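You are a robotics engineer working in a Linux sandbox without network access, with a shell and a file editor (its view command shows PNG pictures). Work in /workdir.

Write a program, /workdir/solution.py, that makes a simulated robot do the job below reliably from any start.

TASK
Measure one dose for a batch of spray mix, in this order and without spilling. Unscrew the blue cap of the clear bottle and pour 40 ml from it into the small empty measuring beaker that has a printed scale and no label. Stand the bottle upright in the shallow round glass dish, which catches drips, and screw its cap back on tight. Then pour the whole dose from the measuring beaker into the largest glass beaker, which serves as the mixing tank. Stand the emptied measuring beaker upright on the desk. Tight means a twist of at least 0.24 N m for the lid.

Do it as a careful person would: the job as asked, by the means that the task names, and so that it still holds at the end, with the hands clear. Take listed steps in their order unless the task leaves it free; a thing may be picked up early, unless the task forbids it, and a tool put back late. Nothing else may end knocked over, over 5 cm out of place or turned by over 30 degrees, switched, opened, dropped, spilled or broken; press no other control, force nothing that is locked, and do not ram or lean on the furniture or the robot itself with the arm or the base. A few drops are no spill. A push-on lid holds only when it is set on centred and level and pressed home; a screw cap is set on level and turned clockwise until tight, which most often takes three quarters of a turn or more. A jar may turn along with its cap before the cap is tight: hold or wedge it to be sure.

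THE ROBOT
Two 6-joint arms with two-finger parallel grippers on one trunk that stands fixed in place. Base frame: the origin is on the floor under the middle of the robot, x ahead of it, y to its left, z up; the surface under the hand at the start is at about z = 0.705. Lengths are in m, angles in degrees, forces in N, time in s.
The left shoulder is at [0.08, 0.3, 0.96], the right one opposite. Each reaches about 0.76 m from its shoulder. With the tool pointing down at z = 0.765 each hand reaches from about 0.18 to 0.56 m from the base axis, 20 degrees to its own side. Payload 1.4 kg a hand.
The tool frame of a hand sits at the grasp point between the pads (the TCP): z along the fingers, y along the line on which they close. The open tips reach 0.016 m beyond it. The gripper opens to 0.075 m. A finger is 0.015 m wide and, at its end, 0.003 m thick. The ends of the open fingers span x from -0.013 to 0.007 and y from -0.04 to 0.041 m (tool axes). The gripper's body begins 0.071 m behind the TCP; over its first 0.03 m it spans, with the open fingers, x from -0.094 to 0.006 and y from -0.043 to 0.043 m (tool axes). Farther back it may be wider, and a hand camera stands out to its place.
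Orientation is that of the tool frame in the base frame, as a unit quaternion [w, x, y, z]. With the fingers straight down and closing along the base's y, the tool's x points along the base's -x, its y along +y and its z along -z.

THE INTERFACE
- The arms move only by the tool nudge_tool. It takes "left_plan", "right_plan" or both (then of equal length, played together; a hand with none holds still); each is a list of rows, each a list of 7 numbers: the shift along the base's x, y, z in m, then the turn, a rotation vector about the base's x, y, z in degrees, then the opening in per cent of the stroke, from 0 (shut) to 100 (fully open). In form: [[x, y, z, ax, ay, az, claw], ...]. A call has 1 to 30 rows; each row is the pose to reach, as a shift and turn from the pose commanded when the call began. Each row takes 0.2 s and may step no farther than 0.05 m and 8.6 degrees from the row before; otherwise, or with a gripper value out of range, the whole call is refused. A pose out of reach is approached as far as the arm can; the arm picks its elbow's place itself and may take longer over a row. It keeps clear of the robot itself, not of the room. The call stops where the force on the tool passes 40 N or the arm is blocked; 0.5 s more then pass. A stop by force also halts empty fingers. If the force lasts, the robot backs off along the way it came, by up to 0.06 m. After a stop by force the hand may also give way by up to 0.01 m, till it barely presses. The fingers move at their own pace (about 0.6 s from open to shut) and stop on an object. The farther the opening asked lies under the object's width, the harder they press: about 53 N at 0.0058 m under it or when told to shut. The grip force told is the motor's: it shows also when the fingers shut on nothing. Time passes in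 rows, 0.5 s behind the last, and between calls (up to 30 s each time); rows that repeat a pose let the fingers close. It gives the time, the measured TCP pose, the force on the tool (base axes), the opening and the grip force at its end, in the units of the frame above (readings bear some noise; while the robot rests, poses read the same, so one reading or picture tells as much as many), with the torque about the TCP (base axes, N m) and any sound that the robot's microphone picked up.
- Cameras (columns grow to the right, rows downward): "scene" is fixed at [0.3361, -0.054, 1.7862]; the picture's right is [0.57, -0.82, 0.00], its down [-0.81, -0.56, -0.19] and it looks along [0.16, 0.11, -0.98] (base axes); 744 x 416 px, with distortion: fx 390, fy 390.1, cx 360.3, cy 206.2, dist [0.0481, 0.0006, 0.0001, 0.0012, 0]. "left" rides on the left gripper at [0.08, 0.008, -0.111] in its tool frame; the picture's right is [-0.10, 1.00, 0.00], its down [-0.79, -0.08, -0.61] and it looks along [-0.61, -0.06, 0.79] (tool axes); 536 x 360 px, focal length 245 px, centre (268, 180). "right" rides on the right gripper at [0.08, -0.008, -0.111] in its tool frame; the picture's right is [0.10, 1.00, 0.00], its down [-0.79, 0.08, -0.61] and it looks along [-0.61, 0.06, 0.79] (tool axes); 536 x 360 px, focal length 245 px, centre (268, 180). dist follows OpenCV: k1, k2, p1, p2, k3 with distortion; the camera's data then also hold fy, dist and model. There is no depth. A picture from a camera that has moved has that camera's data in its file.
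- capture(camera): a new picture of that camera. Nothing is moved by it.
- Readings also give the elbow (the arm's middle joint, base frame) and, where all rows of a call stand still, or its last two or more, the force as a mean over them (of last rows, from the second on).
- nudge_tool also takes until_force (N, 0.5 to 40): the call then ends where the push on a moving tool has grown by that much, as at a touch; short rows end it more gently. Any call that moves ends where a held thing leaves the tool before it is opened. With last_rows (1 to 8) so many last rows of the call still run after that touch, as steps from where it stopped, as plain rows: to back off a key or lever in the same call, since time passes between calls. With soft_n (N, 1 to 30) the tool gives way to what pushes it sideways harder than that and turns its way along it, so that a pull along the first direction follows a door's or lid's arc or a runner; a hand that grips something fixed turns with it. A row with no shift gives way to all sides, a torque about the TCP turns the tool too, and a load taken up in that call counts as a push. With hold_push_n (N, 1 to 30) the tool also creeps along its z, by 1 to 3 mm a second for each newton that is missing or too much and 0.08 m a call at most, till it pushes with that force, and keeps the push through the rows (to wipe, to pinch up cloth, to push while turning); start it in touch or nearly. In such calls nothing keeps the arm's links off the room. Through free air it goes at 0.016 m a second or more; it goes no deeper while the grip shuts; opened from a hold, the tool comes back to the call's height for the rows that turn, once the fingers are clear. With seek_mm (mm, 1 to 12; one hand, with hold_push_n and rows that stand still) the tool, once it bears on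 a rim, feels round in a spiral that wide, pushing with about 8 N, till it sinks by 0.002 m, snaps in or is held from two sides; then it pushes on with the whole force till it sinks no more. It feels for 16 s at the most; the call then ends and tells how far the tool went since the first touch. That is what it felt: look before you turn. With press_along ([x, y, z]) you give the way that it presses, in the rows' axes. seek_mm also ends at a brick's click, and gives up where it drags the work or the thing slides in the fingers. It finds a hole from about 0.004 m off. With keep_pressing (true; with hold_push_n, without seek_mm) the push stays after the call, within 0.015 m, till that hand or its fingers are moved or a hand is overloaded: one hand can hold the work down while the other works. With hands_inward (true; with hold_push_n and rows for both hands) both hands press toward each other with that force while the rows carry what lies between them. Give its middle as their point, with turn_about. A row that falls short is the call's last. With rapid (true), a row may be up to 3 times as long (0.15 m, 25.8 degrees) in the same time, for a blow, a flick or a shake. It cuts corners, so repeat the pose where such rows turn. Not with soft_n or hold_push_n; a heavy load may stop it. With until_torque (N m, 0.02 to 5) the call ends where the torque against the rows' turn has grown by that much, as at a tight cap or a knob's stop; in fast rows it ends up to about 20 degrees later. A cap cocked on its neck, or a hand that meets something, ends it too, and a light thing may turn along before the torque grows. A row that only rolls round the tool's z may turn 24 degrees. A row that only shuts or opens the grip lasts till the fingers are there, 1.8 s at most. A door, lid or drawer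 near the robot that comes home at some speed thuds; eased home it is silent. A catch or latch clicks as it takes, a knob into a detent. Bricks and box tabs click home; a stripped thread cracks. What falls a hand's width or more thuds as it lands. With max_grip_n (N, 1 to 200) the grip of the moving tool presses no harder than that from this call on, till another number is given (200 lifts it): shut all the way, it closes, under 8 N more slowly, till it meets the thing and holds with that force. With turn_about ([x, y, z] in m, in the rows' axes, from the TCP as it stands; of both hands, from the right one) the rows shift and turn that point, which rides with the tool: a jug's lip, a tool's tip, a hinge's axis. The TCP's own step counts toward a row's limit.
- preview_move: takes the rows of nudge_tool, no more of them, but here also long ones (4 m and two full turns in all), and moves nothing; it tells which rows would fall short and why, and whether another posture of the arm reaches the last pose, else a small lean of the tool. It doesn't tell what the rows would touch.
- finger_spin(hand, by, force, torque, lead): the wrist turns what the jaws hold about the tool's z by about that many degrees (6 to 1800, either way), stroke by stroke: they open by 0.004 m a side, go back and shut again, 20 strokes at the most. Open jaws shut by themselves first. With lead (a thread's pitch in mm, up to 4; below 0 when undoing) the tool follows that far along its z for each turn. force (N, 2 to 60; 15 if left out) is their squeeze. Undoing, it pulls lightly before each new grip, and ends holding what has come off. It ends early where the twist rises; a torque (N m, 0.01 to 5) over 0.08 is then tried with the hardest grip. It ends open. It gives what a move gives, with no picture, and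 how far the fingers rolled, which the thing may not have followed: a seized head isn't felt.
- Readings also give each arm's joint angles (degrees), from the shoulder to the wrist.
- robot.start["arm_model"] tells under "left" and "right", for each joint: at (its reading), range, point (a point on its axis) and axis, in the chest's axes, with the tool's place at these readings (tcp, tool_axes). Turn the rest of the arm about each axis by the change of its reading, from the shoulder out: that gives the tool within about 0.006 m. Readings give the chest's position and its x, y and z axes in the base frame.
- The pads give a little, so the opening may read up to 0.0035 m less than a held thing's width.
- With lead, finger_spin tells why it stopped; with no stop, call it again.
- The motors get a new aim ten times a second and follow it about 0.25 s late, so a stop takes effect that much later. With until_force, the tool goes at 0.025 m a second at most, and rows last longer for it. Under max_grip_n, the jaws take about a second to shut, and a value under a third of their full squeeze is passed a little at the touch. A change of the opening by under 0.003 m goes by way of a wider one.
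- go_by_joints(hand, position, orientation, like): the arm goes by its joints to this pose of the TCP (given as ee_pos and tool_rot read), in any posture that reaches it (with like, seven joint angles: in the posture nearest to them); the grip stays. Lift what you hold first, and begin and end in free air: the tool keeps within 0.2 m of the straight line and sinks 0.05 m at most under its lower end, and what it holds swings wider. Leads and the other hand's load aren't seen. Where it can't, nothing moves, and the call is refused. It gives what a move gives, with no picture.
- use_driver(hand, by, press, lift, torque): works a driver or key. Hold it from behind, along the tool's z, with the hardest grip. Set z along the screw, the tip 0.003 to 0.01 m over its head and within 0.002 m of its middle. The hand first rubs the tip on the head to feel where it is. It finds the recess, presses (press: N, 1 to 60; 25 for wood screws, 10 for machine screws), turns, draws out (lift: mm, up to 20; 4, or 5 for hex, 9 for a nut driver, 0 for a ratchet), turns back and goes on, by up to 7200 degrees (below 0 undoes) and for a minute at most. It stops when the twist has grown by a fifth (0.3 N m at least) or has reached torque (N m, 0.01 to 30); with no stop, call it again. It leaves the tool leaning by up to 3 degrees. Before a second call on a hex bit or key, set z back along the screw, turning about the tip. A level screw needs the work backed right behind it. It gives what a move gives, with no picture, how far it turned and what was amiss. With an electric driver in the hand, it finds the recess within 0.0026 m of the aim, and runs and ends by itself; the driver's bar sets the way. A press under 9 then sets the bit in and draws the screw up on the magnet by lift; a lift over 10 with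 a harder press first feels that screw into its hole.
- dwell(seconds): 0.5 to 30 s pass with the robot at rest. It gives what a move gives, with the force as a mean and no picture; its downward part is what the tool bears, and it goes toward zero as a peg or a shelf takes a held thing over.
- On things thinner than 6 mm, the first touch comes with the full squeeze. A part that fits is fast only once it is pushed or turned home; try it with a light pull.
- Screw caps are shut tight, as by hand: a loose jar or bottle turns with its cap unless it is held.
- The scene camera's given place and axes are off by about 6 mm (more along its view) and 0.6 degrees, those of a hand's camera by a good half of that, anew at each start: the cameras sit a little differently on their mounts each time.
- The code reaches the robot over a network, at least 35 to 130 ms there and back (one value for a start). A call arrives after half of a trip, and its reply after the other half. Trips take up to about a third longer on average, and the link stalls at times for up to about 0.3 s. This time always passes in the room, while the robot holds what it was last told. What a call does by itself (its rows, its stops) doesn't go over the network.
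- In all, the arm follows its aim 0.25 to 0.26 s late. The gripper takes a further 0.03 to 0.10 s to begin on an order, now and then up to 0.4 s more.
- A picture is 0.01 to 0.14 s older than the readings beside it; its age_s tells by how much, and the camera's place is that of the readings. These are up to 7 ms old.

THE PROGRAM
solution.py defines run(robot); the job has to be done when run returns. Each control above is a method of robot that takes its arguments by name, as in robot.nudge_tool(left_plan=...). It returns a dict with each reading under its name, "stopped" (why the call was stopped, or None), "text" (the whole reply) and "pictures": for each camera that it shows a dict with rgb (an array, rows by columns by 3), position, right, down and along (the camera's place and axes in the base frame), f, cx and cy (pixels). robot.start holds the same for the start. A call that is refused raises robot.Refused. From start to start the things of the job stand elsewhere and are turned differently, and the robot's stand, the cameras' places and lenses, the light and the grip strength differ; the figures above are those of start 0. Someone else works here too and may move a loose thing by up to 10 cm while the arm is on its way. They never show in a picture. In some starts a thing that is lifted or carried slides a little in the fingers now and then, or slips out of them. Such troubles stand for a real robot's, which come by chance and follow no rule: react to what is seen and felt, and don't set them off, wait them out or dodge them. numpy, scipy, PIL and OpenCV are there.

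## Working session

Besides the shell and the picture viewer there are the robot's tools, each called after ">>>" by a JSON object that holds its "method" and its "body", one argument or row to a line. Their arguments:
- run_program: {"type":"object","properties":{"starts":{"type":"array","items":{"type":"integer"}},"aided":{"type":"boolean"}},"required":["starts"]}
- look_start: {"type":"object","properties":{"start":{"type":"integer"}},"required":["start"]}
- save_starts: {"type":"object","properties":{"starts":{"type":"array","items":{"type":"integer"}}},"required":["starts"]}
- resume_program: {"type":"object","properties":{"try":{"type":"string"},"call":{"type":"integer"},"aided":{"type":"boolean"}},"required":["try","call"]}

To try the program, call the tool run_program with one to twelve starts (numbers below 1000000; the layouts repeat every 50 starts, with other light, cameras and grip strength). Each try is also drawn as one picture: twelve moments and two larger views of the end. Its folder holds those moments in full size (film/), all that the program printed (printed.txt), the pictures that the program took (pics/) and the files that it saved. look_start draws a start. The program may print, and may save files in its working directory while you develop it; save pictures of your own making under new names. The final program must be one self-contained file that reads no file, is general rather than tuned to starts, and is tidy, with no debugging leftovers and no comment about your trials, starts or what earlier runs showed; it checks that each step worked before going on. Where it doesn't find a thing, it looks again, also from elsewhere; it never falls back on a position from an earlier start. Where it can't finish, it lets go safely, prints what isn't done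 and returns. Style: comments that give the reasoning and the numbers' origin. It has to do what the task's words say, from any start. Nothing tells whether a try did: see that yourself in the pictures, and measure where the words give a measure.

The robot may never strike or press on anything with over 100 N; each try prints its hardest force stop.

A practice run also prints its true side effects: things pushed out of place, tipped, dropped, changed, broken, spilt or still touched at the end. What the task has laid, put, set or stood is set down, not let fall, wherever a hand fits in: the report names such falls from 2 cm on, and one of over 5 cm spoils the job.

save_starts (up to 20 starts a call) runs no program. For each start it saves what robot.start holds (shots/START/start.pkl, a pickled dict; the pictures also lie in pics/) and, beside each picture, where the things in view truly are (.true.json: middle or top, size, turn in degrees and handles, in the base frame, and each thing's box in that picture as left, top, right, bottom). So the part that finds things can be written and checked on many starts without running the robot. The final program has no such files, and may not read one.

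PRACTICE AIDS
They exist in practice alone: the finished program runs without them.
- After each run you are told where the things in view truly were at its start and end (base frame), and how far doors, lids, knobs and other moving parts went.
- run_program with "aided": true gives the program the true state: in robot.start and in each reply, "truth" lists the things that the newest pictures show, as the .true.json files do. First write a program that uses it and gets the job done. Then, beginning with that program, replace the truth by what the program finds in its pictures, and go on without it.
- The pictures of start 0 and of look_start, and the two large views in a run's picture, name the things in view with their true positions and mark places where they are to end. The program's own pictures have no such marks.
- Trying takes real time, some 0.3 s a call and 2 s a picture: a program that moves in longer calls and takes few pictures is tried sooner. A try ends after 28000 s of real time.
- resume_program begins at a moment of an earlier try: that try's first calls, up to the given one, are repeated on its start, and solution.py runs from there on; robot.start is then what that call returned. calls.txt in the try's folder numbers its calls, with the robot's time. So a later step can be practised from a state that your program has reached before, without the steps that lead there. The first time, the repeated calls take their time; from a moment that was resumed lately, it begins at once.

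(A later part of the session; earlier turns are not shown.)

```bash
cd /workdir; cat src/p4_job.py
```

```text
# --------------------------------------------------------------------------------------------------- job

DOSE = 40.0
# The right hand holds the bottle's body from the side, its camera above, looking down on neck and desk. The
# wrist can do that only with the fingers turned well to the left of the arm's bearing.
BOTTLE_LEAN, BOTTLE_GRIP_HEIGHT = 56.0, 0.066
BOTTLE_HEADINGS = [(0.0002 * abs(offset - 68), offset) for offset in (68, 62, 75, 55, 85, 45, 95, 35, 110)]
# The left hand takes the cap from the other side, its camera below and level with the neck.
CAP_LEAN, CAP_STROKE, CAP_GRIP_RISE, CAP_CLAW = 45.0, 60.0, 0.004, 72.0
BEAKER_LEAN = 55.0
CAP_TORQUE = 0.45  # N m, about twice what counts as tight
CARRY_HEIGHT = 0.035  # clears the dish, sag included, and is no long fall
DISH_FLOOR = 0.004
GOOD_FIT = {"beaker": 0.33, "tank": 0.36, "dish": 0.22}  # true matches score about 0.5, chance ones under 0.25
SHOVE = 0.13  # someone may have moved a thing by 0.1, and the cameras disagree by the rest


class Job:
    def __init__(self, robot):
        self.robot, self.readings = robot, dict(robot.start)
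        self.left, self.right = (Arm(robot, hand, self.readings) for hand in SIDE)
        self.desk = Desk({"left": self.left, "right": self.right})
        self.feet = self.desk.feet
        self.capped, self.in_dish = True, False
        self.station = None  # where both hands work on the cap: spot, right heading, first left heading
        self.seat = None  # the ring as the left tool has it when its cap rests on the neck, and that tool's turn
        self.dish_home = None  # the bottle's foot and the right heading when it was stood in the dish
        self.beaker_home = None  # the same for the measuring beaker and the left hand
        self.dose = 0.0

    # ------------------------------------------------------------------------------------------- finding

    @staticmethod
    def aside(arm):
        """A pose in which the arm hides nothing of the desk from the scene camera."""
        side = SIDE[arm.hand]
        if arm.held and arm.held.name != "cap":
            return arm.held.standing(np.array([0.27, -0.40 * side, DESK + 0.15]), arm.held.heading - 40 * side)
        return np.array([0.19, -0.40 * side, 0.93]), tool_frame(-35 * side, 0)

    def scene(self):
        return View(self.robot.capture(camera="scene")["pictures"]["scene"])

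    def survey(self):
        """Takes both arms out of the way, finds the four things from above and sees where the hand cameras sit."""
        arms = (self.left, self.right)
        starts = [arm.pose for arm in arms]
        paths = [[blend(arm.pose, self.aside(arm), share) for share in np.linspace(0.1, 1, 10)] for arm in arms]
        reply = self.robot.nudge_tool(**{arm.hand + "_plan": arm.rows(path, arm.pose) for arm, path in zip(arms, paths)})
        for arm, start, path in zip(arms, starts, paths):
            arm.book(reply, start, path[-1])
            picture = self.robot.capture(camera=arm.hand)["pictures"][arm.hand]
            arm.camera = camera_place(arm.hand, [self.robot.start["pictures"][arm.hand], picture])
        view = self.scene()
        for name in ("bottle", "dish", "tank", "beaker"):
            self.find_from_above(view, name)
        places = np.array(list(self.feet.values()))
        self.desk.back = max(self.feet["beaker"][0] + 0.15, places[:, 0].max() + 0.075)
        self.desk.wall = min(Desk.WALL_Y, places[:, 1].min() - 0.28)
        # The desk's front edge is where its pale top gives way to the red-brown floor.
        xs = np.arange(0.15, places[:, 0].min() + 0.01, 0.005)
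        strip = np.stack(np.broadcast_arrays(xs[:, None], np.linspace(-0.25, 0.15, 41), DESK), -1)
        pale = np.median(sample(tint(view.rgb), view.pixels(strip)), axis=1)
        self.desk.front = xs[2 + np.argmax(pale[4:] - pale[:-4])]

    def find_from_above(self, view, name, near=None):
        """Finds a thing where the hands could work with it; near an earlier place, if it has one."""
        def possible(foot):
            others = [(other, at) for other, at in self.feet.items() if other != name]
            free = all(apart(foot, at) > STACKS[other][0][0] + 0.5 * STACKS[name][0][0] for other, at in others)
            hands = {"tank": ["left"], "beaker": ["left", "right"]}.get(name, ["right"])
            reached = all(apart(foot, arm_base(hand)) < 0.68 for hand in hands) and foot[0] > 0.22
            return free and reached and (near is None or apart(foot, near) < SHOVE + 0.03)
        if name == "bottle":
            found = [(1.0, place) for place in blue_blobs(view, DESK + MOUTH_HEIGHT)]
        else:
            places = [np.array([0.46 + x, y, DESK]) for x, y in grid(0.6, 0.04) if abs(x) < 0.26]
            found = Lines(view).search(name, [place for place in places if possible(place)], 0.04)
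            # Seen from above, an empty beaker has the desk's colour, and one with a sample in it hasn't.
            colour = cv2.blur(tint(view.rgb), (9, 9))
            found = [(score, foot) for score, foot in found if name == "dish" or
                     sample(colour, view.pixels([foot + 0.02 * UP]))[0] > np.median(sample(colour, view.pixels(places))) - 0.25]
        found = [foot for score, foot in found if score > 0.22 and possible(foot)]
        if not found:
            raise Trouble(f"the {name} is not to be seen")
        self.feet[name] = on_desk(found[0])

    def look_again(self, arm, name):
        """Looks for a thing from above, with the arm that sought it out of the way."""
        self.desk.travel(arm, self.aside(arm))
        self.find_from_above(self.scene(), name, self.feet[name])

    def see_glass(self, view, name, radius=SHOVE):
        """The foot and axis of a glass thing in a hand's picture, or None; first where it was last seen."""
        lines = Lines(view)
        for reach in sorted({min(0.03, radius), radius}):
            score, foot, axis = lines.find(name, self.feet[name], reach)
            others = [at for other, at in self.feet.items() if other not in (name, "bottle")]
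            if score > GOOD_FIT[name] and abs(foot[2] - DESK) < 0.035 and all(apart(foot, at) > 0.04 for at in others):
                return foot, axis
        return None

    def see_neck(self, view, radius):
        """The middle of the bottle's ring as the right hand's camera shows it from above, or None."""
        near = self.feet["bottle"] + RING_HEIGHT * UP
        if not self.capped:
            return fit_ring(view, near, radius)
        cap = fit_cap(view, near + CAP_TIGHT * UP, radius, CAP_WITH_RING)
        return None if cap is None else cap - CAP_TIGHT * UP

    def approach(self, arm, name, plan, see):
        """Goes to where the plan looks at a thing from, until it is seen where the plan took it to be.

        plan() gives a choice that begins with that pose, see(view) the thing's foot and axis or None.
        """
        for _ in range(4):
            choice = plan()
            if choice is None:
                raise Trouble(f"the {arm.hand} hand has no room at the {name}")
            self.desk.travel(arm, choice[0])
            arm.settle(choice[0], 0.008, 1)
            view = arm.look()
            seen = see(view)
            if seen is None:
                self.look_again(arm, name)
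                continue
            moved, self.feet[name] = apart(seen[0], self.feet[name]), seen[0]
            if moved < 0.035:
                return choice, view, seen[1]
        raise Trouble(f"the {arm.hand} hand's camera does not find the {name}")

    # ---------------------------------------------------------------------------------------- the bottle

    def bottle_grip(self, heading, height=BOTTLE_GRIP_HEIGHT):
        """The pads' middle is 3 mm short of the TCP."""
        return self.feet["bottle"] + height * UP + 0.003 * toward(heading), tool_frame(heading, BOTTLE_LEAN, True)

    def take_bottle(self):
        """The open fingers have 4 mm to spare on each side, so they come down over the neck, aimed twice more."""
        right = self.right
        if right.held:
            return

        def plan():
            posts, other = self.desk.posts(ignore=["bottle"]), self.desk.other_arm(right)
            options = [(dislike, bearing("right", self.feet["bottle"]) + offset) for dislike, offset in BOTTLE_HEADINGS]
            heading = roomiest(options, lambda h: self.desk.room(
                right, [self.bottle_grip(h, z) for z in (BOTTLE_GRIP_HEIGHT, 0.13, 0.2)], posts, other, STROKE))
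            return None if heading is None else (self.bottle_grip(heading, 0.2), heading)

        def see(view):
            neck = self.see_neck(view, SHOVE)
            return None if neck is None else (neck - RING_HEIGHT * UP, UP)
        (_, heading), view, _ = self.approach(right, "bottle", plan, see)
        neck = self.feet["bottle"] + RING_HEIGHT * UP
        self.feet["bottle"] = right.set_plumb(Lines(view).bottle_axis(neck), neck) - RING_HEIGHT * UP
        for height in (0.135, 0.105, BOTTLE_GRIP_HEIGHT):
            right.settle(self.bottle_grip(heading, height), 0.002, 2, 0.015)
            neck = self.see_neck(right.look(), 0.015)
            if neck is None:
                raise Trouble("the bottle is not under the right hand")
            self.feet["bottle"] = neck - RING_HEIGHT * UP
        right.settle(self.bottle_grip(heading), 0.003, 2)
        right.shut_on("bottle", self.feet["bottle"])
        self.check_bottle_in_hand(standing=True)

    def check_bottle_in_hand(self, standing=False):
        """Sees where the neck is in the hand. A bottle that slid in the air is taken to have turned between the pads."""
        right, held = self.right, self.right.held
        self.feet["bottle"] = right.held_point()
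        neck = self.see_neck(right.look(), 0.03) if self.capped else \
            fit_ring(right.look(), right.held_point(RING_HEIGHT), 0.025, right.pose[1] @ held.axis)
        if neck is None:
            raise Trouble("the bottle's neck does not show in the right hand")
        p, R = right.pose
        if not standing:
            pads = held.foot - (held.foot @ held.axis) * held.axis
            held.axis = unit((neck - p) @ R - pads)
        held.foot = (neck - p) @ R - RING_HEIGHT * held.axis
        self.feet["bottle"] = right.held_point()

    def carry(self, arm, spot, heading):
        """Brings the held thing upright over a spot."""
        if arm.held_point()[2] < DESK + 0.6 * CARRY_HEIGHT:
            arm.lift(CARRY_HEIGHT)
        goal = arm.held.standing(on_desk(spot) + CARRY_HEIGHT * UP, heading)
        self.desk.travel(arm, goal)
        arm.settle(goal, 0.004, 2)

    def put_down(self, arm, surface=DESK):
        arm.lower_to_touch(arm.pose[0][2] + surface - arm.held_point()[2])
        self.feet[arm.held.name] = arm.held_point()

    def let_go(self, arm):
        """Opens the hand round a thing that stands, and draws it up clear of it."""
        name = arm.held.name
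        self.feet[name] = arm.held_point()
        arm.relax(0.004)
        arm.open()
        self.withdraw(arm, name)

    def withdraw(self, arm, name):
        p, R = arm.pose
        top = self.feet[name][2] + STACKS[name][-1][1]
        arm.settle((p + 0.025 * UP, R), 0.004, 2, 0.012)
        arm.settle((np.r_[p[:2], top + 0.055] - 0.015 * toward(arm.heading), R), 0.015, 2, 0.025)

    # ------------------------------------------------------------------------------------------- the cap

    def cap_grip(self, ring, heading, rise=CAP_TIGHT):
        return ring + (rise + CAP_GRIP_RISE) * UP, tool_frame(heading, CAP_LEAN)

    def dish_heading(self):
        """The right hand's heading for standing the bottle in the dish, or None."""
        right, dish = self.right, on_desk(self.feet["dish"])
        posts, other = self.desk.posts(ignore=["dish", "bottle"]), np.array([[9.0, 9.0, 9.0, 0.0]])
        options = [(dislike, bearing("right", dish) + offset) for dislike, offset in BOTTLE_HEADINGS]
        return roomiest(options, lambda h: self.desk.room(
            right, [right.held.standing(dish + z * UP, h) for z in (DISH_FLOOR, CARRY_HEIGHT)], posts, other))

    def plan_station(self):
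        """A spot that both hands work at well, and that the dish can be slid to by a short straight way.

        The cap goes back on best where it came off, as the arms' errors are then the same.
        """
        left, right, dish = self.left, self.right, on_desk(self.feet["dish"])
        at_dish = right.heading if self.in_dish else self.dish_heading()
        if at_dish is None:
            raise Trouble("the right hand cannot reach the dish")
        posts, nobody = self.desk.posts(ignore=["dish", "bottle"]), np.array([[9.0, 9.0, 9.0, 0.0]])
        spots = [np.array([0.44 + x, y - 0.12, DESK]) for x, y in grid(0.24, 0.02)]
        options = []
        for spot in spots + [on_desk(self.station[0] if self.station else right.held_point()), dish]:
            reach = apart(spot, arm_base("left"))
            if reach > 0.66 or not self.desk.front + 0.065 < spot[0] < self.desk.back - 0.07:
                continue
            if not self.in_dish and apart(spot, dish) < 0.1:
                continue
            dislike = 0.03 * apart(spot, dish) + 0.15 * max(0.0, reach - 0.57)
            dislike += 0.004 * (apart(spot, self.station[0] if self.station else right.held_point()) > 0.005)
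            options.append((dislike, spot))
        plans = {}

        def room(spot):
            way = dish + np.linspace(0, 1, 8)[:, None] * (spot - dish)
            gap = gap_to_posts(np.c_[way[1:], np.full(7, STACKS["dish"][0][0])], posts)
            if gap < 0.012:
                return gap - 0.012
            best = -1.0
            for offset, sweep in itertools.product((68, 58, 80), (-45, -25, -65)):
                heading, first = bearing("right", spot) + offset, bearing("left", spot) + sweep
                slide = [right.held.standing(at, at_dish + (heading - at_dish) * k / 7) for k, at in enumerate(way)]
                strokes = [self.cap_grip(spot + RING_HEIGHT * UP, first + CAP_STROKE * k / 2) for k in range(3)]
                value = min(gap, self.desk.room(right, slide[:0:-2], posts, nobody),
                            self.desk.room(left, strokes + [raised(strokes[2], 0.05)], posts,
                                           self.desk.balls(right, slide[-1])[0], 0.055) + 0.005 if
                            joints_for("right", *slide[-1]) is not None else -1.0)
                if value > best + 0.003:
                    best, plans[tuple(spot)] = value, (spot, heading, first)
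                if best > 0.027 or value < -0.05:
                    break
            return best
        spot = roomiest(options, room)
        if spot is None:
            raise Trouble("there is no spot at which both hands can work on the cap")
        self.station = plans[tuple(spot)]

    def see_ring(self, radius=0.012, under_cap=True):
        """The ring in the left hand's picture; the bottle's place follows it."""
< truncated lines 271-449 >
...t, self.feet["dish"][2] + DISH_FLOOR)
        self.in_dish, self.dish_home = True, (right.held_point(), right.heading)

    def slide_dish(self, spot, heading):
        """Slides the bottle, which takes its dish along and turns it. It bears on the desk only lightly."""
        right = self.right
        foot, start = right.held_point(), right.heading
        parts = int(np.ceil(max(apart(spot, foot) / 0.07, abs(heading - start) / 20)))
        for share in np.r_[np.linspace(0, 1, parts + 1)[1:], 1.0]:
            p, R = right.held.standing(foot + share * flat(spot - foot), start + share * (heading - start))
            p[2] = 2 * right.pose[0][2] - right.aim[0][2] - 0.002
            right.follow([(p, R)], 0.01, 4.0)
            self.feet["dish"] = self.feet["bottle"] = right.held_point()

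    def return_dish(self):
        self.take_bottle()
        self.desk.travel(self.left, self.aside(self.left))
        self.slide_dish(*self.dish_home)
        self.let_go(self.right)
        self.desk.travel(self.right, self.aside(self.right))

    # ------------------------------------------------------------------------------------------ the dose

    def bottle_tipped(self, rim, heading, azimuth, tilt):
        """The lip comes in and down as the bottle tips, to 18 mm over the middle of the rim."""
        foot_clear = DESK + 0.04 + MOUTH_HEIGHT * np.cos(np.radians(tilt)) + 0.02 * np.sin(np.radians(tilt))
        z = max(rim[2] + 0.018 + 0.001 * max(0.0, 76 - tilt), foot_clear)
        lip = np.r_[rim[:2], z] - (0.002 + 0.07 * max(0.0, 1 - tilt / 72)) * toward(azimuth)
        return self.right.held.pouring(lip, heading, azimuth, tilt, MOUTH_HEIGHT, MOUTH_RADIUS)

    def plan_pour(self):
        """How the right hand tips the bottle, and where the left camera sees both the neck and the liquid."""
        left, right, desk = self.left, self.right, self.desk
        foot = on_desk(self.feet["beaker"])
        rim, posts, nobody = foot + Gauge.RIM_HEIGHT * UP, desk.posts(), np.array([[9.0, 9.0, 9.0, 0.0]])
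        beside = desk.posts(ignore=["beaker"])
        wanted = np.vstack([circle(rim, UP, 0.032, 6), circle(foot, UP, 0.028, 6), rim + 0.055 * UP])
        # From 35 degrees above, the desk is the liquid's background; from close by, a millilitre is most of a pixel.
        views = []
        for azimuth, elevation, distance, sidelong, lean in itertools.product(
                range(0, 181, 15), (36, 29, 44), (0.17, 0.2, 0.24), (-45, -30, 0, 30, 45), (25, 40, 55)):
            camera = foot + 0.025 * UP + distance * (np.cos(np.radians(elevation)) * toward(azimuth) + np.sin(np.radians(elevation)) * UP)
            R = tool_frame(azimuth + 180 + sidelong, lean)
            pose = camera - R @ left.camera, R
            if in_plain_view("left", *pose, wanted):
                sight = np.vstack([camera + np.linspace(0.1, 0.8, 6)[:, None] * (end - camera) for end in (foot, rim)])
                views.append((0.0004 * abs(elevation - 36) + 0.1 * (distance - 0.17), azimuth, pose, np.c_[sight, np.full(12, 0.015)]))
        plans = {}

        def room(way):
            azimuth, heading = way
            poses = [self.bottle_tipped(rim, heading, azimuth, tilt) for tilt in (98, 85, 70, 50, 25, 0)]
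            gap = desk.room(right, poses, posts, nobody, load_posts=beside)
            if gap < 0.004:
                return gap
            sweep = desk.other_arm(left, poses)
            pouring = desk.balls(right, poses[1])[0]

            def view_room(view):
                return min(desk.room(left, [view[0]], posts, sweep), gap_to_posts(view[1], beside) + 0.02,
                           gap_to_balls(view[1], pouring) + 0.02)
            # The ring is fitted best from within 65 degrees of its axis.
            view = roomiest([(dislike + 0.0001 * abs(azimuth - 45 - at), (pose, sight))
                             for dislike, at, pose, sight in views if abs(azimuth - at) < 70], view_room)
            if view is None:
                return -1.0
            plans[way] = view[0], heading, azimuth
            return min(gap, view_room(view))
        ahead = bearing("right", foot)
        way = roomiest([(0.00015 * (abs(offset - 100) + abs(between - 35)), (ahead + offset, ahead + offset - between))
                        for offset in (100, 85, 115, 70, 130, 55) for between in (35, 20, 50)], room, enough=0.025)
        return plans.get(way)

    def pour_dose(self):
        left, right = self.left, self.right
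        self.take_bottle()
        (_, heading, azimuth), view, axis = self.approach(left, "beaker", self.plan_pour, lambda v: self.see_glass(v, "beaker"))
        gauge = Gauge(view, self.feet["beaker"], axis)
        rim = on_desk(self.feet["beaker"]) + Gauge.RIM_HEIGHT * UP
        if right.held_point()[2] < DESK + 0.6 * CARRY_HEIGHT:
            right.lift(CARRY_HEIGHT)
        self.desk.travel(right, self.bottle_tipped(rim, heading, azimuth, 0))
        self.check_bottle_in_hand()
        tilt, to_left = 0.0, np.zeros(3)

        def tip_to(angle, seconds=0.0):
            nonlocal tilt
            path = [self.bottle_tipped(rim, heading, azimuth, t) for t in np.linspace(tilt, angle, int(abs(angle - tilt) / 8) + 2)[1:]]
            poses, tilt = paced([right.pose] + path, 0.02, 6.0), angle
            right.play(poses + poses[-1:] * max(0, round((seconds - 0.5) / 0.2) - len(poses)))

        def watch():
            """The left camera sees ring and rim together, which tells where the rim is for the right arm."""
            nonlocal rim, to_left
            view = left.look()
            ring = right.held_point(RING_HEIGHT)
            seen = fit_ring(view, ring + to_left, 0.035, right.pose[1] @ right.held.axis)
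            if seen is not None:
                to_left = seen - ring
                rim = ring + swing(gauge.axis, UP) @ (gauge.rim - seen)
            return view, seen is not None
        try:
            tip_to(35)
            for angle in (60, 60, 72, 74):
                tip_to(angle)
                view, aimed = watch()
            if not aimed:
                raise Trouble("the left hand's camera does not find the bottle's neck over the beaker")
            if self.see_glass(view, "beaker", 0.01) is None:
                raise Trouble("the measuring beaker is no longer under the bottle")
            gauge.zero(view)
            self.meter(gauge, tip_to, lambda: watch()[0], tilt)
        finally:
            if right.held:
                tip_to(0)

    def meter(self, gauge, tip_to, watch, tilt):
        """Tips the bottle on by small steps until the calm surface stands at the dose.

        A bottle this size gives 6 to 7 ml for a degree when it lies about level, and gives them over some seconds.
        """
        volume, rate = 0.0, 0.0
        for _ in range(45):
            coming = volume + 2.5 * rate
            step = 1.5 if volume == 0 else np.clip((DOSE + 2 - coming) / 14, 0.0, 1.0)
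            tilt += step
            if tilt > 104:
                break
            before = self.readings["time"]
            tip_to(tilt, 1.4)
            last, (volume, _) = volume, gauge.read(watch())
            volume = max(volume, last - 3)
            rate = max(0.0, volume - last) / (self.readings["time"] - before)
            if volume + 0.5 * rate > DOSE + 1.5:  # ripples read about 3 ml high
                tip_to(tilt - 8, 3.0)
                volume, rate = gauge.read(watch())[0], 0.0
                self.dose = volume
                if volume > DOSE - 1.5:
                    print(f"{volume:.1f} ml are in the measuring beaker")
                    return
                tip_to(tilt - 1)
        self.dose = volume
        raise Trouble(f"the measuring beaker holds {volume:.0f} ml")

    # ------------------------------------------------------------------------------------------ the tank

    @staticmethod
    def beaker_tipped(held, rim, heading, azimuth, tilt):
        """The lip stays inside the tank's near rim, as low as the beaker's own wall allows."""
        wall = min(0.072 * np.cos(np.radians(tilt)), 0.034 / np.tan(np.radians(max(tilt, 1))))
        lip = rim + (0.024 + max(0.0, wall)) * UP - 0.014 * toward(azimuth)
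        return held.pouring(lip, heading, azimuth, tilt, 0.072, 0.025)

    def plan_emptying(self, held):
        """A pose that shows the tank, the heading and the azimuth to tip toward, and the room that this has."""
        left, desk, foot = self.left, self.desk, on_desk(self.feet["tank"])
        rim, posts, other = foot + 0.125 * UP, desk.posts(ignore=["beaker"]), desk.other_arm(left)
        beside = desk.posts(ignore=["beaker", "tank"])

        def room(way):
            poses = [self.beaker_tipped(held, rim, *way, tilt) for tilt in (120, 105, 85, 60, 30, 0)]
            return desk.room(left, poses, posts, other, WIDTHS["beaker"], held, beside)
        # Tipped partly forward, the beaker pours clear of the lower finger.
        ahead = bearing("left", foot)
        way = roomiest([(0.00002 * abs(offset) + 0.0001 * abs(abs(between) - 35), (ahead + offset, ahead + offset + between))
                        for offset in range(-90, 91, 15) for between in (-35, 35, -20, 20, -50, 50)], room, enough=0.02)
        if way is None:
            return None
        options = [(0.0001 * abs(turned) + 0.05 * abs(back - 0.11) + 0.05 * (z - 0.15),
                    held.standing(foot - back * toward(way[0] + turned) + z * UP, way[0] + turned))
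                   for turned in range(-60, 61, 20) for back in (0.11, 0.07, 0.15) for z in (0.15, 0.18)]
        pose = roomiest(options, lambda pose: desk.room(left, [pose], posts, other, WIDTHS["beaker"], held))
        return None if pose is None else (pose, *way, room(way))

    def beaker_grip(self, heading, camera_up, back=0.0, up=0.0):
        return (self.feet["beaker"] + (0.046 + up) * UP + (0.003 - back) * toward(heading),
                tool_frame(heading, BEAKER_LEAN, camera_up))

    def take_beaker(self):
        left, desk = self.left, self.desk
        if left.held:
            return

        def plan():
            posts, other, emptying = desk.posts(ignore=["beaker"]), desk.other_arm(left), {}

            def room(grip):
                poses = [self.beaker_grip(*grip, back, up) for back, up in ((0, 0), (0.015, 0.03), (0.05, 0.06))]
                gap = desk.room(left, poses, posts, other, STROKE)
                if gap > 0 and grip[1] not in emptying:
                    emptying[grip[1]] = self.plan_emptying(Held("beaker", poses[0], self.feet["beaker"]))
                return min(gap, emptying[grip[1]][3] + 0.01) if emptying.get(grip[1]) else -1.0
            ahead = bearing("left", self.feet["beaker"])
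            grip = roomiest([(0.00005 * abs(abs(offset) - 68 * camera_up), (ahead + offset, camera_up))
                             for offset in range(-90, 91, 10) for camera_up in (True, False)], room)
            return None if grip is None else (self.beaker_grip(*grip, 0.05, 0.06), grip)
        (_, grip), _, axis = self.approach(left, "beaker", plan, lambda view: self.see_glass(view, "beaker"))
        self.feet["beaker"] = left.set_plumb(axis, self.feet["beaker"])
        left.settle(self.beaker_grip(*grip, 0.015, 0.03), 0.003, 2, 0.015)
        seen = self.see_glass(left.look(), "beaker", 0.015)
        if seen is None:
            raise Trouble("the measuring beaker is not before the left hand")
        self.feet["beaker"] = seen[0]
        left.settle(self.beaker_grip(*grip), 0.002, 3, 0.012)
        left.shut_on("beaker", self.feet["beaker"], max_grip_n=30)
        self.beaker_home = self.feet["beaker"], left.heading

    def empty_beaker(self):
        left = self.left
        self.take_beaker()
        if left.held_point()[2] < DESK + 0.6 * CARRY_HEIGHT:
            left.lift(CARRY_HEIGHT)
        (_, heading, azimuth, _), _, _ = self.approach(left, "tank", lambda: self.plan_emptying(left.held),
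                                                       lambda view: self.see_glass(view, "tank"))

        def tipped(*tilts):
            return [self.beaker_tipped(left.held, self.feet["tank"] + 0.125 * UP, heading, azimuth, tilt) for tilt in tilts]
        self.desk.travel(left, *tipped(0))
        left.follow(tipped(*range(10, 51, 10)), 0.02, 7.0)
        left.settle(*tipped(50), 0.004, 2)
        seen = self.see_glass(left.look(), "tank", 0.02)
        if seen is not None:
            self.feet["tank"] = seen[0]
        # 40 ml reach the lip at about 65 degrees and are out by 95; the rest drains the last drops.
        left.follow(tipped(*range(55, 96, 5)), 0.02, 3.5)
        left.follow(tipped(*range(100, 121, 5)), 0.02, 6.0)
        left.wait(2.0)
        left.follow(tipped(*range(110, -1, -10)), 0.03, 8.0)

    def stand_beaker(self):
        left = self.left
        if left.held:
            self.carry(left, *self.beaker_home)
            self.put_down(left, self.beaker_home[0][2])
            self.let_go(left)
        self.desk.travel(left, self.aside(left))

    # ------------------------------------------------------------------------------------------- trouble

    def recover(self, trouble):
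        """Brings the hands back to where a step can begin anew."""
        if isinstance(trouble, Slipped) and trouble.name != "cap":
            self.feet[trouble.name] = on_desk(trouble.arm.lost_at)
            trouble.arm.open()
        for arm in (self.left, self.right):
            if arm.held and arm.held.name == "cap" and self.capped:
                arm.open()
            if not arm.held and arm.pose[0][2] < DESK + 0.19:
                arm.open()
                arm.settle(raised(arm.pose, DESK + 0.2 - arm.pose[0][2]), 0.02, 2, 0.015)

    def give_up(self):
        """Stands whatever the hands hold on the desk and takes them away."""
        for arm in (self.right, self.left):
            if arm.held:
                self.put_down(arm)
                self.let_go(arm)


def run(robot):
    job = Job(robot)
    steps = [("find the things", job.survey),
             ("unscrew the cap", job.uncap),
             ("pour 40 ml into the measuring beaker", job.pour_dose),
             ("stand the bottle in the dish", job.stand_in_dish),
             ("screw the cap on tight", job.recap),
             ("slide the dish back to its place", job.return_dish),
             ("pour the dose into the tank", job.empty_beaker),
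             ("stand the measuring beaker on the desk", job.stand_beaker)]
    for number, (name, step) in enumerate(steps):
        for _ in range(3):
            try:
                step()
                break
            except (Trouble, robot.Refused) as trouble:
                print(f"While trying to {name}: {trouble}")
                job.recover(trouble)
        else:
            print("Not done: " + "; ".join(name for name, _ in steps[number:]))
            job.give_up()
            return
    print("The job is done.")
```

```bash
cd /workdir; sed -n 180,260p src/p2_vision.py | head -0; grep -n "def in_plain_view" src/p2_vision.py; sed -n '/def in_plain_view/,/def response/p' src/p2_vision.py
```

```text
104:def in_plain_view(hand, p, R, points):
def in_plain_view(hand, p, R, points):
    """Whether the hand's camera shows these points well inside its picture and beside its half-shut fingers."""
    c = ((points - p) @ R - CAMERA_PLACE[hand]) @ CAMERA_AXES[hand].T
    u, v = HAND_FOCAL * c[:, :2].T / np.maximum(c[:, 2], 1e-3)
    beside_fingers = (v < -50) | (np.abs(u) > 55 + 0.85 * (v + 32))
    return bool(np.all((np.abs(u) < 240) & (np.abs(v) < 155) & beside_fingers))


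# Clear glass shows only as lines: a beaker's rim is bluer than what lies behind it, the edges of the dish
# are dark, and a wall or a liquid's surface is a step to darker. The sizes are those of the glassware as
# these lines show it: circles as (radius, height, look), the wall as (radius, from, to), the foot's radius.
BLUE_LINE, DARK_LINE, STEP = 0, 1, 2
OUTLINES = {
    "beaker": dict(circles=[(0.0260, 0.0705, BLUE_LINE)], wall=(0.0250, 0.008, 0.062), foot=0.0232),
    "tank": dict(circles=[(0.0465, 0.1240, BLUE_LINE)], wall=(0.0450, 0.008, 0.115), foot=0.0442),
    "dish": dict(circles=[(0.0355, 0.0020, DARK_LINE), (0.0432, 0.0135, DARK_LINE)]),
    "dish from above": dict(circles=[(0.0355, 0.0020, DARK_LINE)]),
    "bottle": dict(circles=[(0.0330, 0.072, STEP), (0.0312, 0.039, STEP)]),
}


def outline(view, name, foot, axis=UP):
    """Pixels, outward normals and looks of the lines that a glass thing shows to this camera."""
    shape = OUTLINES[name]
    to_camera = view.position - foot
    front = to_camera - (to_camera @ axis) * axis
    span = np.linalg.norm(front)
    front, side = unit(front), np.cross(axis, unit(front))
    parts = []

    def add(angles, radius, heights, look, upright=False):
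        out = np.cos(angles)[:, None] * front + np.sin(angles)[:, None] * side
        points = foot + radius * out + np.multiply.outer(heights + 0 * angles, axis)
        parts.append((points, axis + 0 * out if upright else np.cross(axis, out), out, np.full(len(angles), look)))
    for radius, height, look in shape["circles"]:
        add(np.linspace(0, 2 * np.pi, 56, endpoint=False), radius, height, look)
    if "wall" in shape and span > 1.5 * shape["wall"][0]:
        radius, low, high = shape["wall"]
        count = int(np.clip(40 * span / np.linalg.norm(to_camera), 2, 20))  # the steeper the view, the shorter
        for sign in (-1, 1):
            add(np.full(count, sign * np.arccos(radius / span)), radius, np.linspace(low, high, count), STEP, True)
        add(np.linspace(-1.1, 1.1, 22), shape["foot"], 0.0008, STEP)
    points, tangents, outward, looks = (np.concatenate(part) for part in zip(*parts))
    px = view.pixels(points)
    along = view.pixels(points + 1e-4 * tangents) - px
    normal = np.c_[along[:, 1], -along[:, 0]] / (np.linalg.norm(along, axis=1, keepdims=True) + 1e-12)
    normal *= np.where(((view.pixels(points + 1e-4 * outward) - px) * normal).sum(1) < 0, -1, 1)[:, None]
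    return px, normal, looks


def tint(rgb):
    """How blue each pixel is, whatever its brightness."""
    log = np.log(rgb + 12)
    return log[..., 2] - 0.5 * (log[..., 0] + log[..., 1])


class Lines:
    """Finds glassware by how strongly a picture shows each of its lines, from -1 to 1."""
    PAD = 140

    def __init__(self, view):
        def slope(image, dx, dy):
            return cv2.Sobel(image, cv2.CV_32F, dx, dy, ksize=1 if 2 in (dx, dy) else 3)

        def bend(image):
            return [slope(image, 2, 0), slope(image, 1, 1) / 4, slope(image, 0, 2)]
        # Logarithms make it independent of the light; each divisor is the contrast of a faint line of its kind.
        red, blue = (cv2.GaussianBlur(np.log(view.rgb[..., k] + 12), (0, 0), 0.9) for k in (0, 2))
        bluish = cv2.GaussianBlur(tint(view.rgb), (0, 0), 1.1)
        self.fields = {BLUE_LINE: bend(-bluish / 0.008), DARK_LINE: bend(blue / 0.06),
                       STEP: [slope(red, 1, 0) / 0.16, slope(red, 0, 1) / 0.16]}
        self.view, self.maps = view, {}

    @staticmethod
    def response(look, field, nx, ny):
```

```bash
cd /workdir; sed -n '/def see_ring/,/def slide_dish/p' src/p4_job.py
```

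```text
    def see_ring(self, radius=0.012, under_cap=True):
        """The ring in the left hand's picture; the bottle's place follows it."""
        ring = fit_ring(self.left.look(), self.feet["bottle"] + RING_HEIGHT * UP, radius, under_cap=under_cap)
        if ring is not None:
            self.feet["bottle"] = ring - RING_HEIGHT * UP
        return ring

    def reach_for_cap(self, heading):
        """Brings the left hand's open fingers round the cap that is on the bottle."""
        left = self.left
        self.feet["bottle"] = self.right.held_point()
        for back, radius in ((0.035, 0.04), (0.0, 0.015)):
            p, R = self.cap_grip(self.feet["bottle"] + RING_HEIGHT * UP, heading)
            pose = p + back * (UP - toward(heading)), R
            if back:
                self.desk.travel(left, pose)
            left.settle(pose, 0.003, 2)
            cap = fit_cap(left.look(), self.feet["bottle"] + (RING_HEIGHT + CAP_TIGHT) * UP, radius, CAP_ALONE)
            if cap is None:
                raise Trouble("the left hand's camera does not find the cap")
            self.feet["bottle"] = cap - (RING_HEIGHT + CAP_TIGHT) * UP

    def grip_cap(self, heading, rise):
        """Shuts the left hand on the cap, whose middle is about rise over the ring."""
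        ring = self.feet["bottle"] + RING_HEIGHT * UP
        self.left.settle(self.cap_grip(ring, heading, rise), 0.002, 2)
        self.left.shut_on("cap", ring + (rise - 0.008) * UP)

    def twist(self, angle, pace=7.5, **options):
        """Turns the left hand about the cap's upright axis; tells whether that was stopped."""
        p, R = self.left.pose
        return self.left.play([(p, turn(UP, a) @ R) for a in np.linspace(0, angle, int(np.ceil(abs(angle) / pace)) + 1)[1:]], **options)

    def regrip_cap(self, heading, rise):
        left = self.left
        left.open(CAP_CLAW)
        p, R = self.cap_grip(self.feet["bottle"] + RING_HEIGHT * UP, heading, rise)
        left.follow([(p + left.pose[0] - left.aim[0], R @ left.aim[1].T @ left.pose[1])], 0.02, 8.4)
        self.see_ring()
        self.grip_cap(heading, rise)

    def uncap(self):
        left, right = self.left, self.right
        if not self.capped:
            return
        self.take_bottle()
        self.plan_station()
        spot, heading, first = self.station
        if apart(spot, right.held_point()) > 0.005 or abs(heading - right.heading) > 6:
            self.carry(right, spot, heading)
            self.put_down(right)
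        self.reach_for_cap(first)
        self.grip_cap(first, CAP_TIGHT)
        for stroke in range(1, 13):
            self.twist(CAP_STROKE)
            rise = min(CAP_TIGHT + 0.0008 * stroke, CAP_LOOSE)
            # The thread runs for three quarters of a turn or more. From then on a light pull shows if it is free.
            if stroke * CAP_STROKE >= 300 and self.pull_cap():
                return
            self.regrip_cap(first, rise)
        raise Trouble("the cap does not come off")

    def pull_cap(self):
        left = self.left
        ring = self.see_ring()
        if ring is None:
            return False
        p, R = left.pose
        seat = (ring - p) @ R
        left.shift(0.03 * UP, 0.008)
        ring = self.see_ring(0.015)
        if ring is None or (seat - (ring - left.pose[0]) @ left.pose[1]) @ (UP @ R) < 0.005:
            left.shift(-0.03 * UP, 0.01)
            return False
        self.capped, self.seat = False, (seat, R)
        left.held = Held("cap", (p, R), p + R @ seat + (CAP_LOOSE - 0.008) * UP)
        left.settle((p + 0.03 * UP, R), 0.004, 2)
        left.shift(0.02 * UP - 0.04 * toward(left.heading), 0.025)
        return True

    def off_seat(self, radius):
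        """The shift of the left hand that would put its cap where it rested on the neck, or None."""
        if self.see_ring(radius) is None:
            return None
        p, R = self.left.pose
        return self.feet["bottle"] + RING_HEIGHT * UP - p - R @ self.seat[0]

    def seat_cap(self):
        """Lowers the cap in short steps, each aimed anew: joints that keep moving one way have no backlash."""
        left, (seat, R) = self.left, self.seat
        R = turn(UP, self.station[2] + CAP_STROKE - azimuth_of(R[:, 2])) @ R
        self.feet["bottle"] = self.right.held_point()
        above = self.feet["bottle"] + (RING_HEIGHT + 0.045) * UP - R @ seat, R
        self.desk.travel(left, above)
        # Range is what a camera judges worst, so further tries aim a little short and a little long.
        for bias in (0.0, 0.0, 0.002, -0.002):
            left.settle(above, 0.004, 2)
            for _ in range(12):
                miss = self.off_seat(0.03)
                if miss is None:
                    raise Trouble("the left hand's camera does not find the bottle's neck")
                across, height = flat(miss) + bias * toward(left.heading), -miss[2]
                # The cap's skirt meets the neck 9 mm above its seat.
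                if height < 0.0135 and np.linalg.norm(across) < 0.0012:
                    break
                down = np.clip(height - 0.011 - 1.5 * max(0.0, np.linalg.norm(across) - 0.002), 0.0, 0.008)
                left.play([(left.pose[0] + across - down * UP, R)])
            above = raised(left.pose, 0.025)
            left.play([left.pose] * 3, may_stop=True, hold_push_n=5, seek_mm=4, press_along=[0, 0, -1])
            miss = self.off_seat(0.015)
            if miss is not None and -miss[2] < 0.003:
                return
        left.settle(above, 0.004, 2)
        raise Trouble("the cap does not go over the neck")

    def recap(self):
        left, right = self.left, self.right
        self.take_bottle()
        self.plan_station()
        spot, heading, first = self.station
        self.slide_dish(spot, heading)
        # Sliding tips the bottle a little; let go for a moment, it stands straight again.
        right.relax(0.004)
        right.open()
        right.shut_on("bottle", self.feet["bottle"])
        self.check_bottle_in_hand(standing=True)
        if left.held:
            self.seat_cap()
            self.capped = True
        else:
            self.reach_for_cap(first + CAP_STROKE)
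            self.grip_cap(first + CAP_STROKE, CAP_LOOSE)
        turned, stops = 0.0, 0
        for _ in range(12):
            before = left.heading - right.heading
            stopped = self.twist(-CAP_STROKE, 7.5 if turned < 170 else 4.0, may_stop=True, until_torque=CAP_TORQUE)
            turned += before - (left.heading - right.heading)
            # Tight is where a second grip, too, meets the torque at once.
            stops = stops + 1 if stopped else 0
            if stops == 2:
                break
            self.regrip_cap(first + CAP_STROKE, max(CAP_LOOSE - 0.004 * turned / 300, CAP_TIGHT))
        else:
            raise Trouble("the cap turns without getting tight")
        left.open()
        left.shift(0.05 * UP - 0.04 * toward(left.heading), 0.02)

    # ------------------------------------------------------------------------------------------ the dish

    def stand_in_dish(self):
        right = self.right
        if self.in_dish:
            return
        self.take_bottle()

        def plan():
            heading = self.dish_heading()
            if heading is None:
                return None
            # Short of the dish the camera has it in view beside the bottle.
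            dish, posts, other = on_desk(self.feet["dish"]), self.desk.posts(), self.desk.other_arm(right)
            options = [(0.0001 * abs(side) + 0.05 * abs(z - 0.05),
                        right.held.standing(dish - 0.09 * toward(heading + side) + z * UP, heading))
                       for side in range(-90, 91, 30) for z in (0.05, 0.1)]
            pose = roomiest(options, lambda pose: self.desk.room(right, [pose], posts, other))
            return None if pose is None else (pose, heading)
        (_, heading), _, _ = self.approach(right, "dish", plan, lambda view: self.see_glass(view, "dish"))
        self.check_bottle_in_hand()
        for _ in range(2):
            # The bottle has 9 mm to spare on each side; the dish shows through it as long as it hangs above.
            above = right.held.standing(self.feet["dish"] + 0.03 * UP, heading)
            self.desk.travel(right, above)
            right.settle(above, 0.003, 2)
            seen = self.see_glass(right.look(), "dish", 0.02)
            if seen is None:
                raise Trouble("the dish is not under the bottle")
            self.feet["dish"] = seen[0]
            if apart(seen[0], right.held_point()) < 0.008:
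                break
        right.settle(right.held.standing(self.feet["dish"] + 0.025 * UP, heading), 0.002, 2)
        self.put_down(right, self.feet["dish"][2] + DISH_FLOOR)
        self.in_dish, self.dish_home = True, (right.held_point(), right.heading)

    def slide_dish(self, spot, heading):
```

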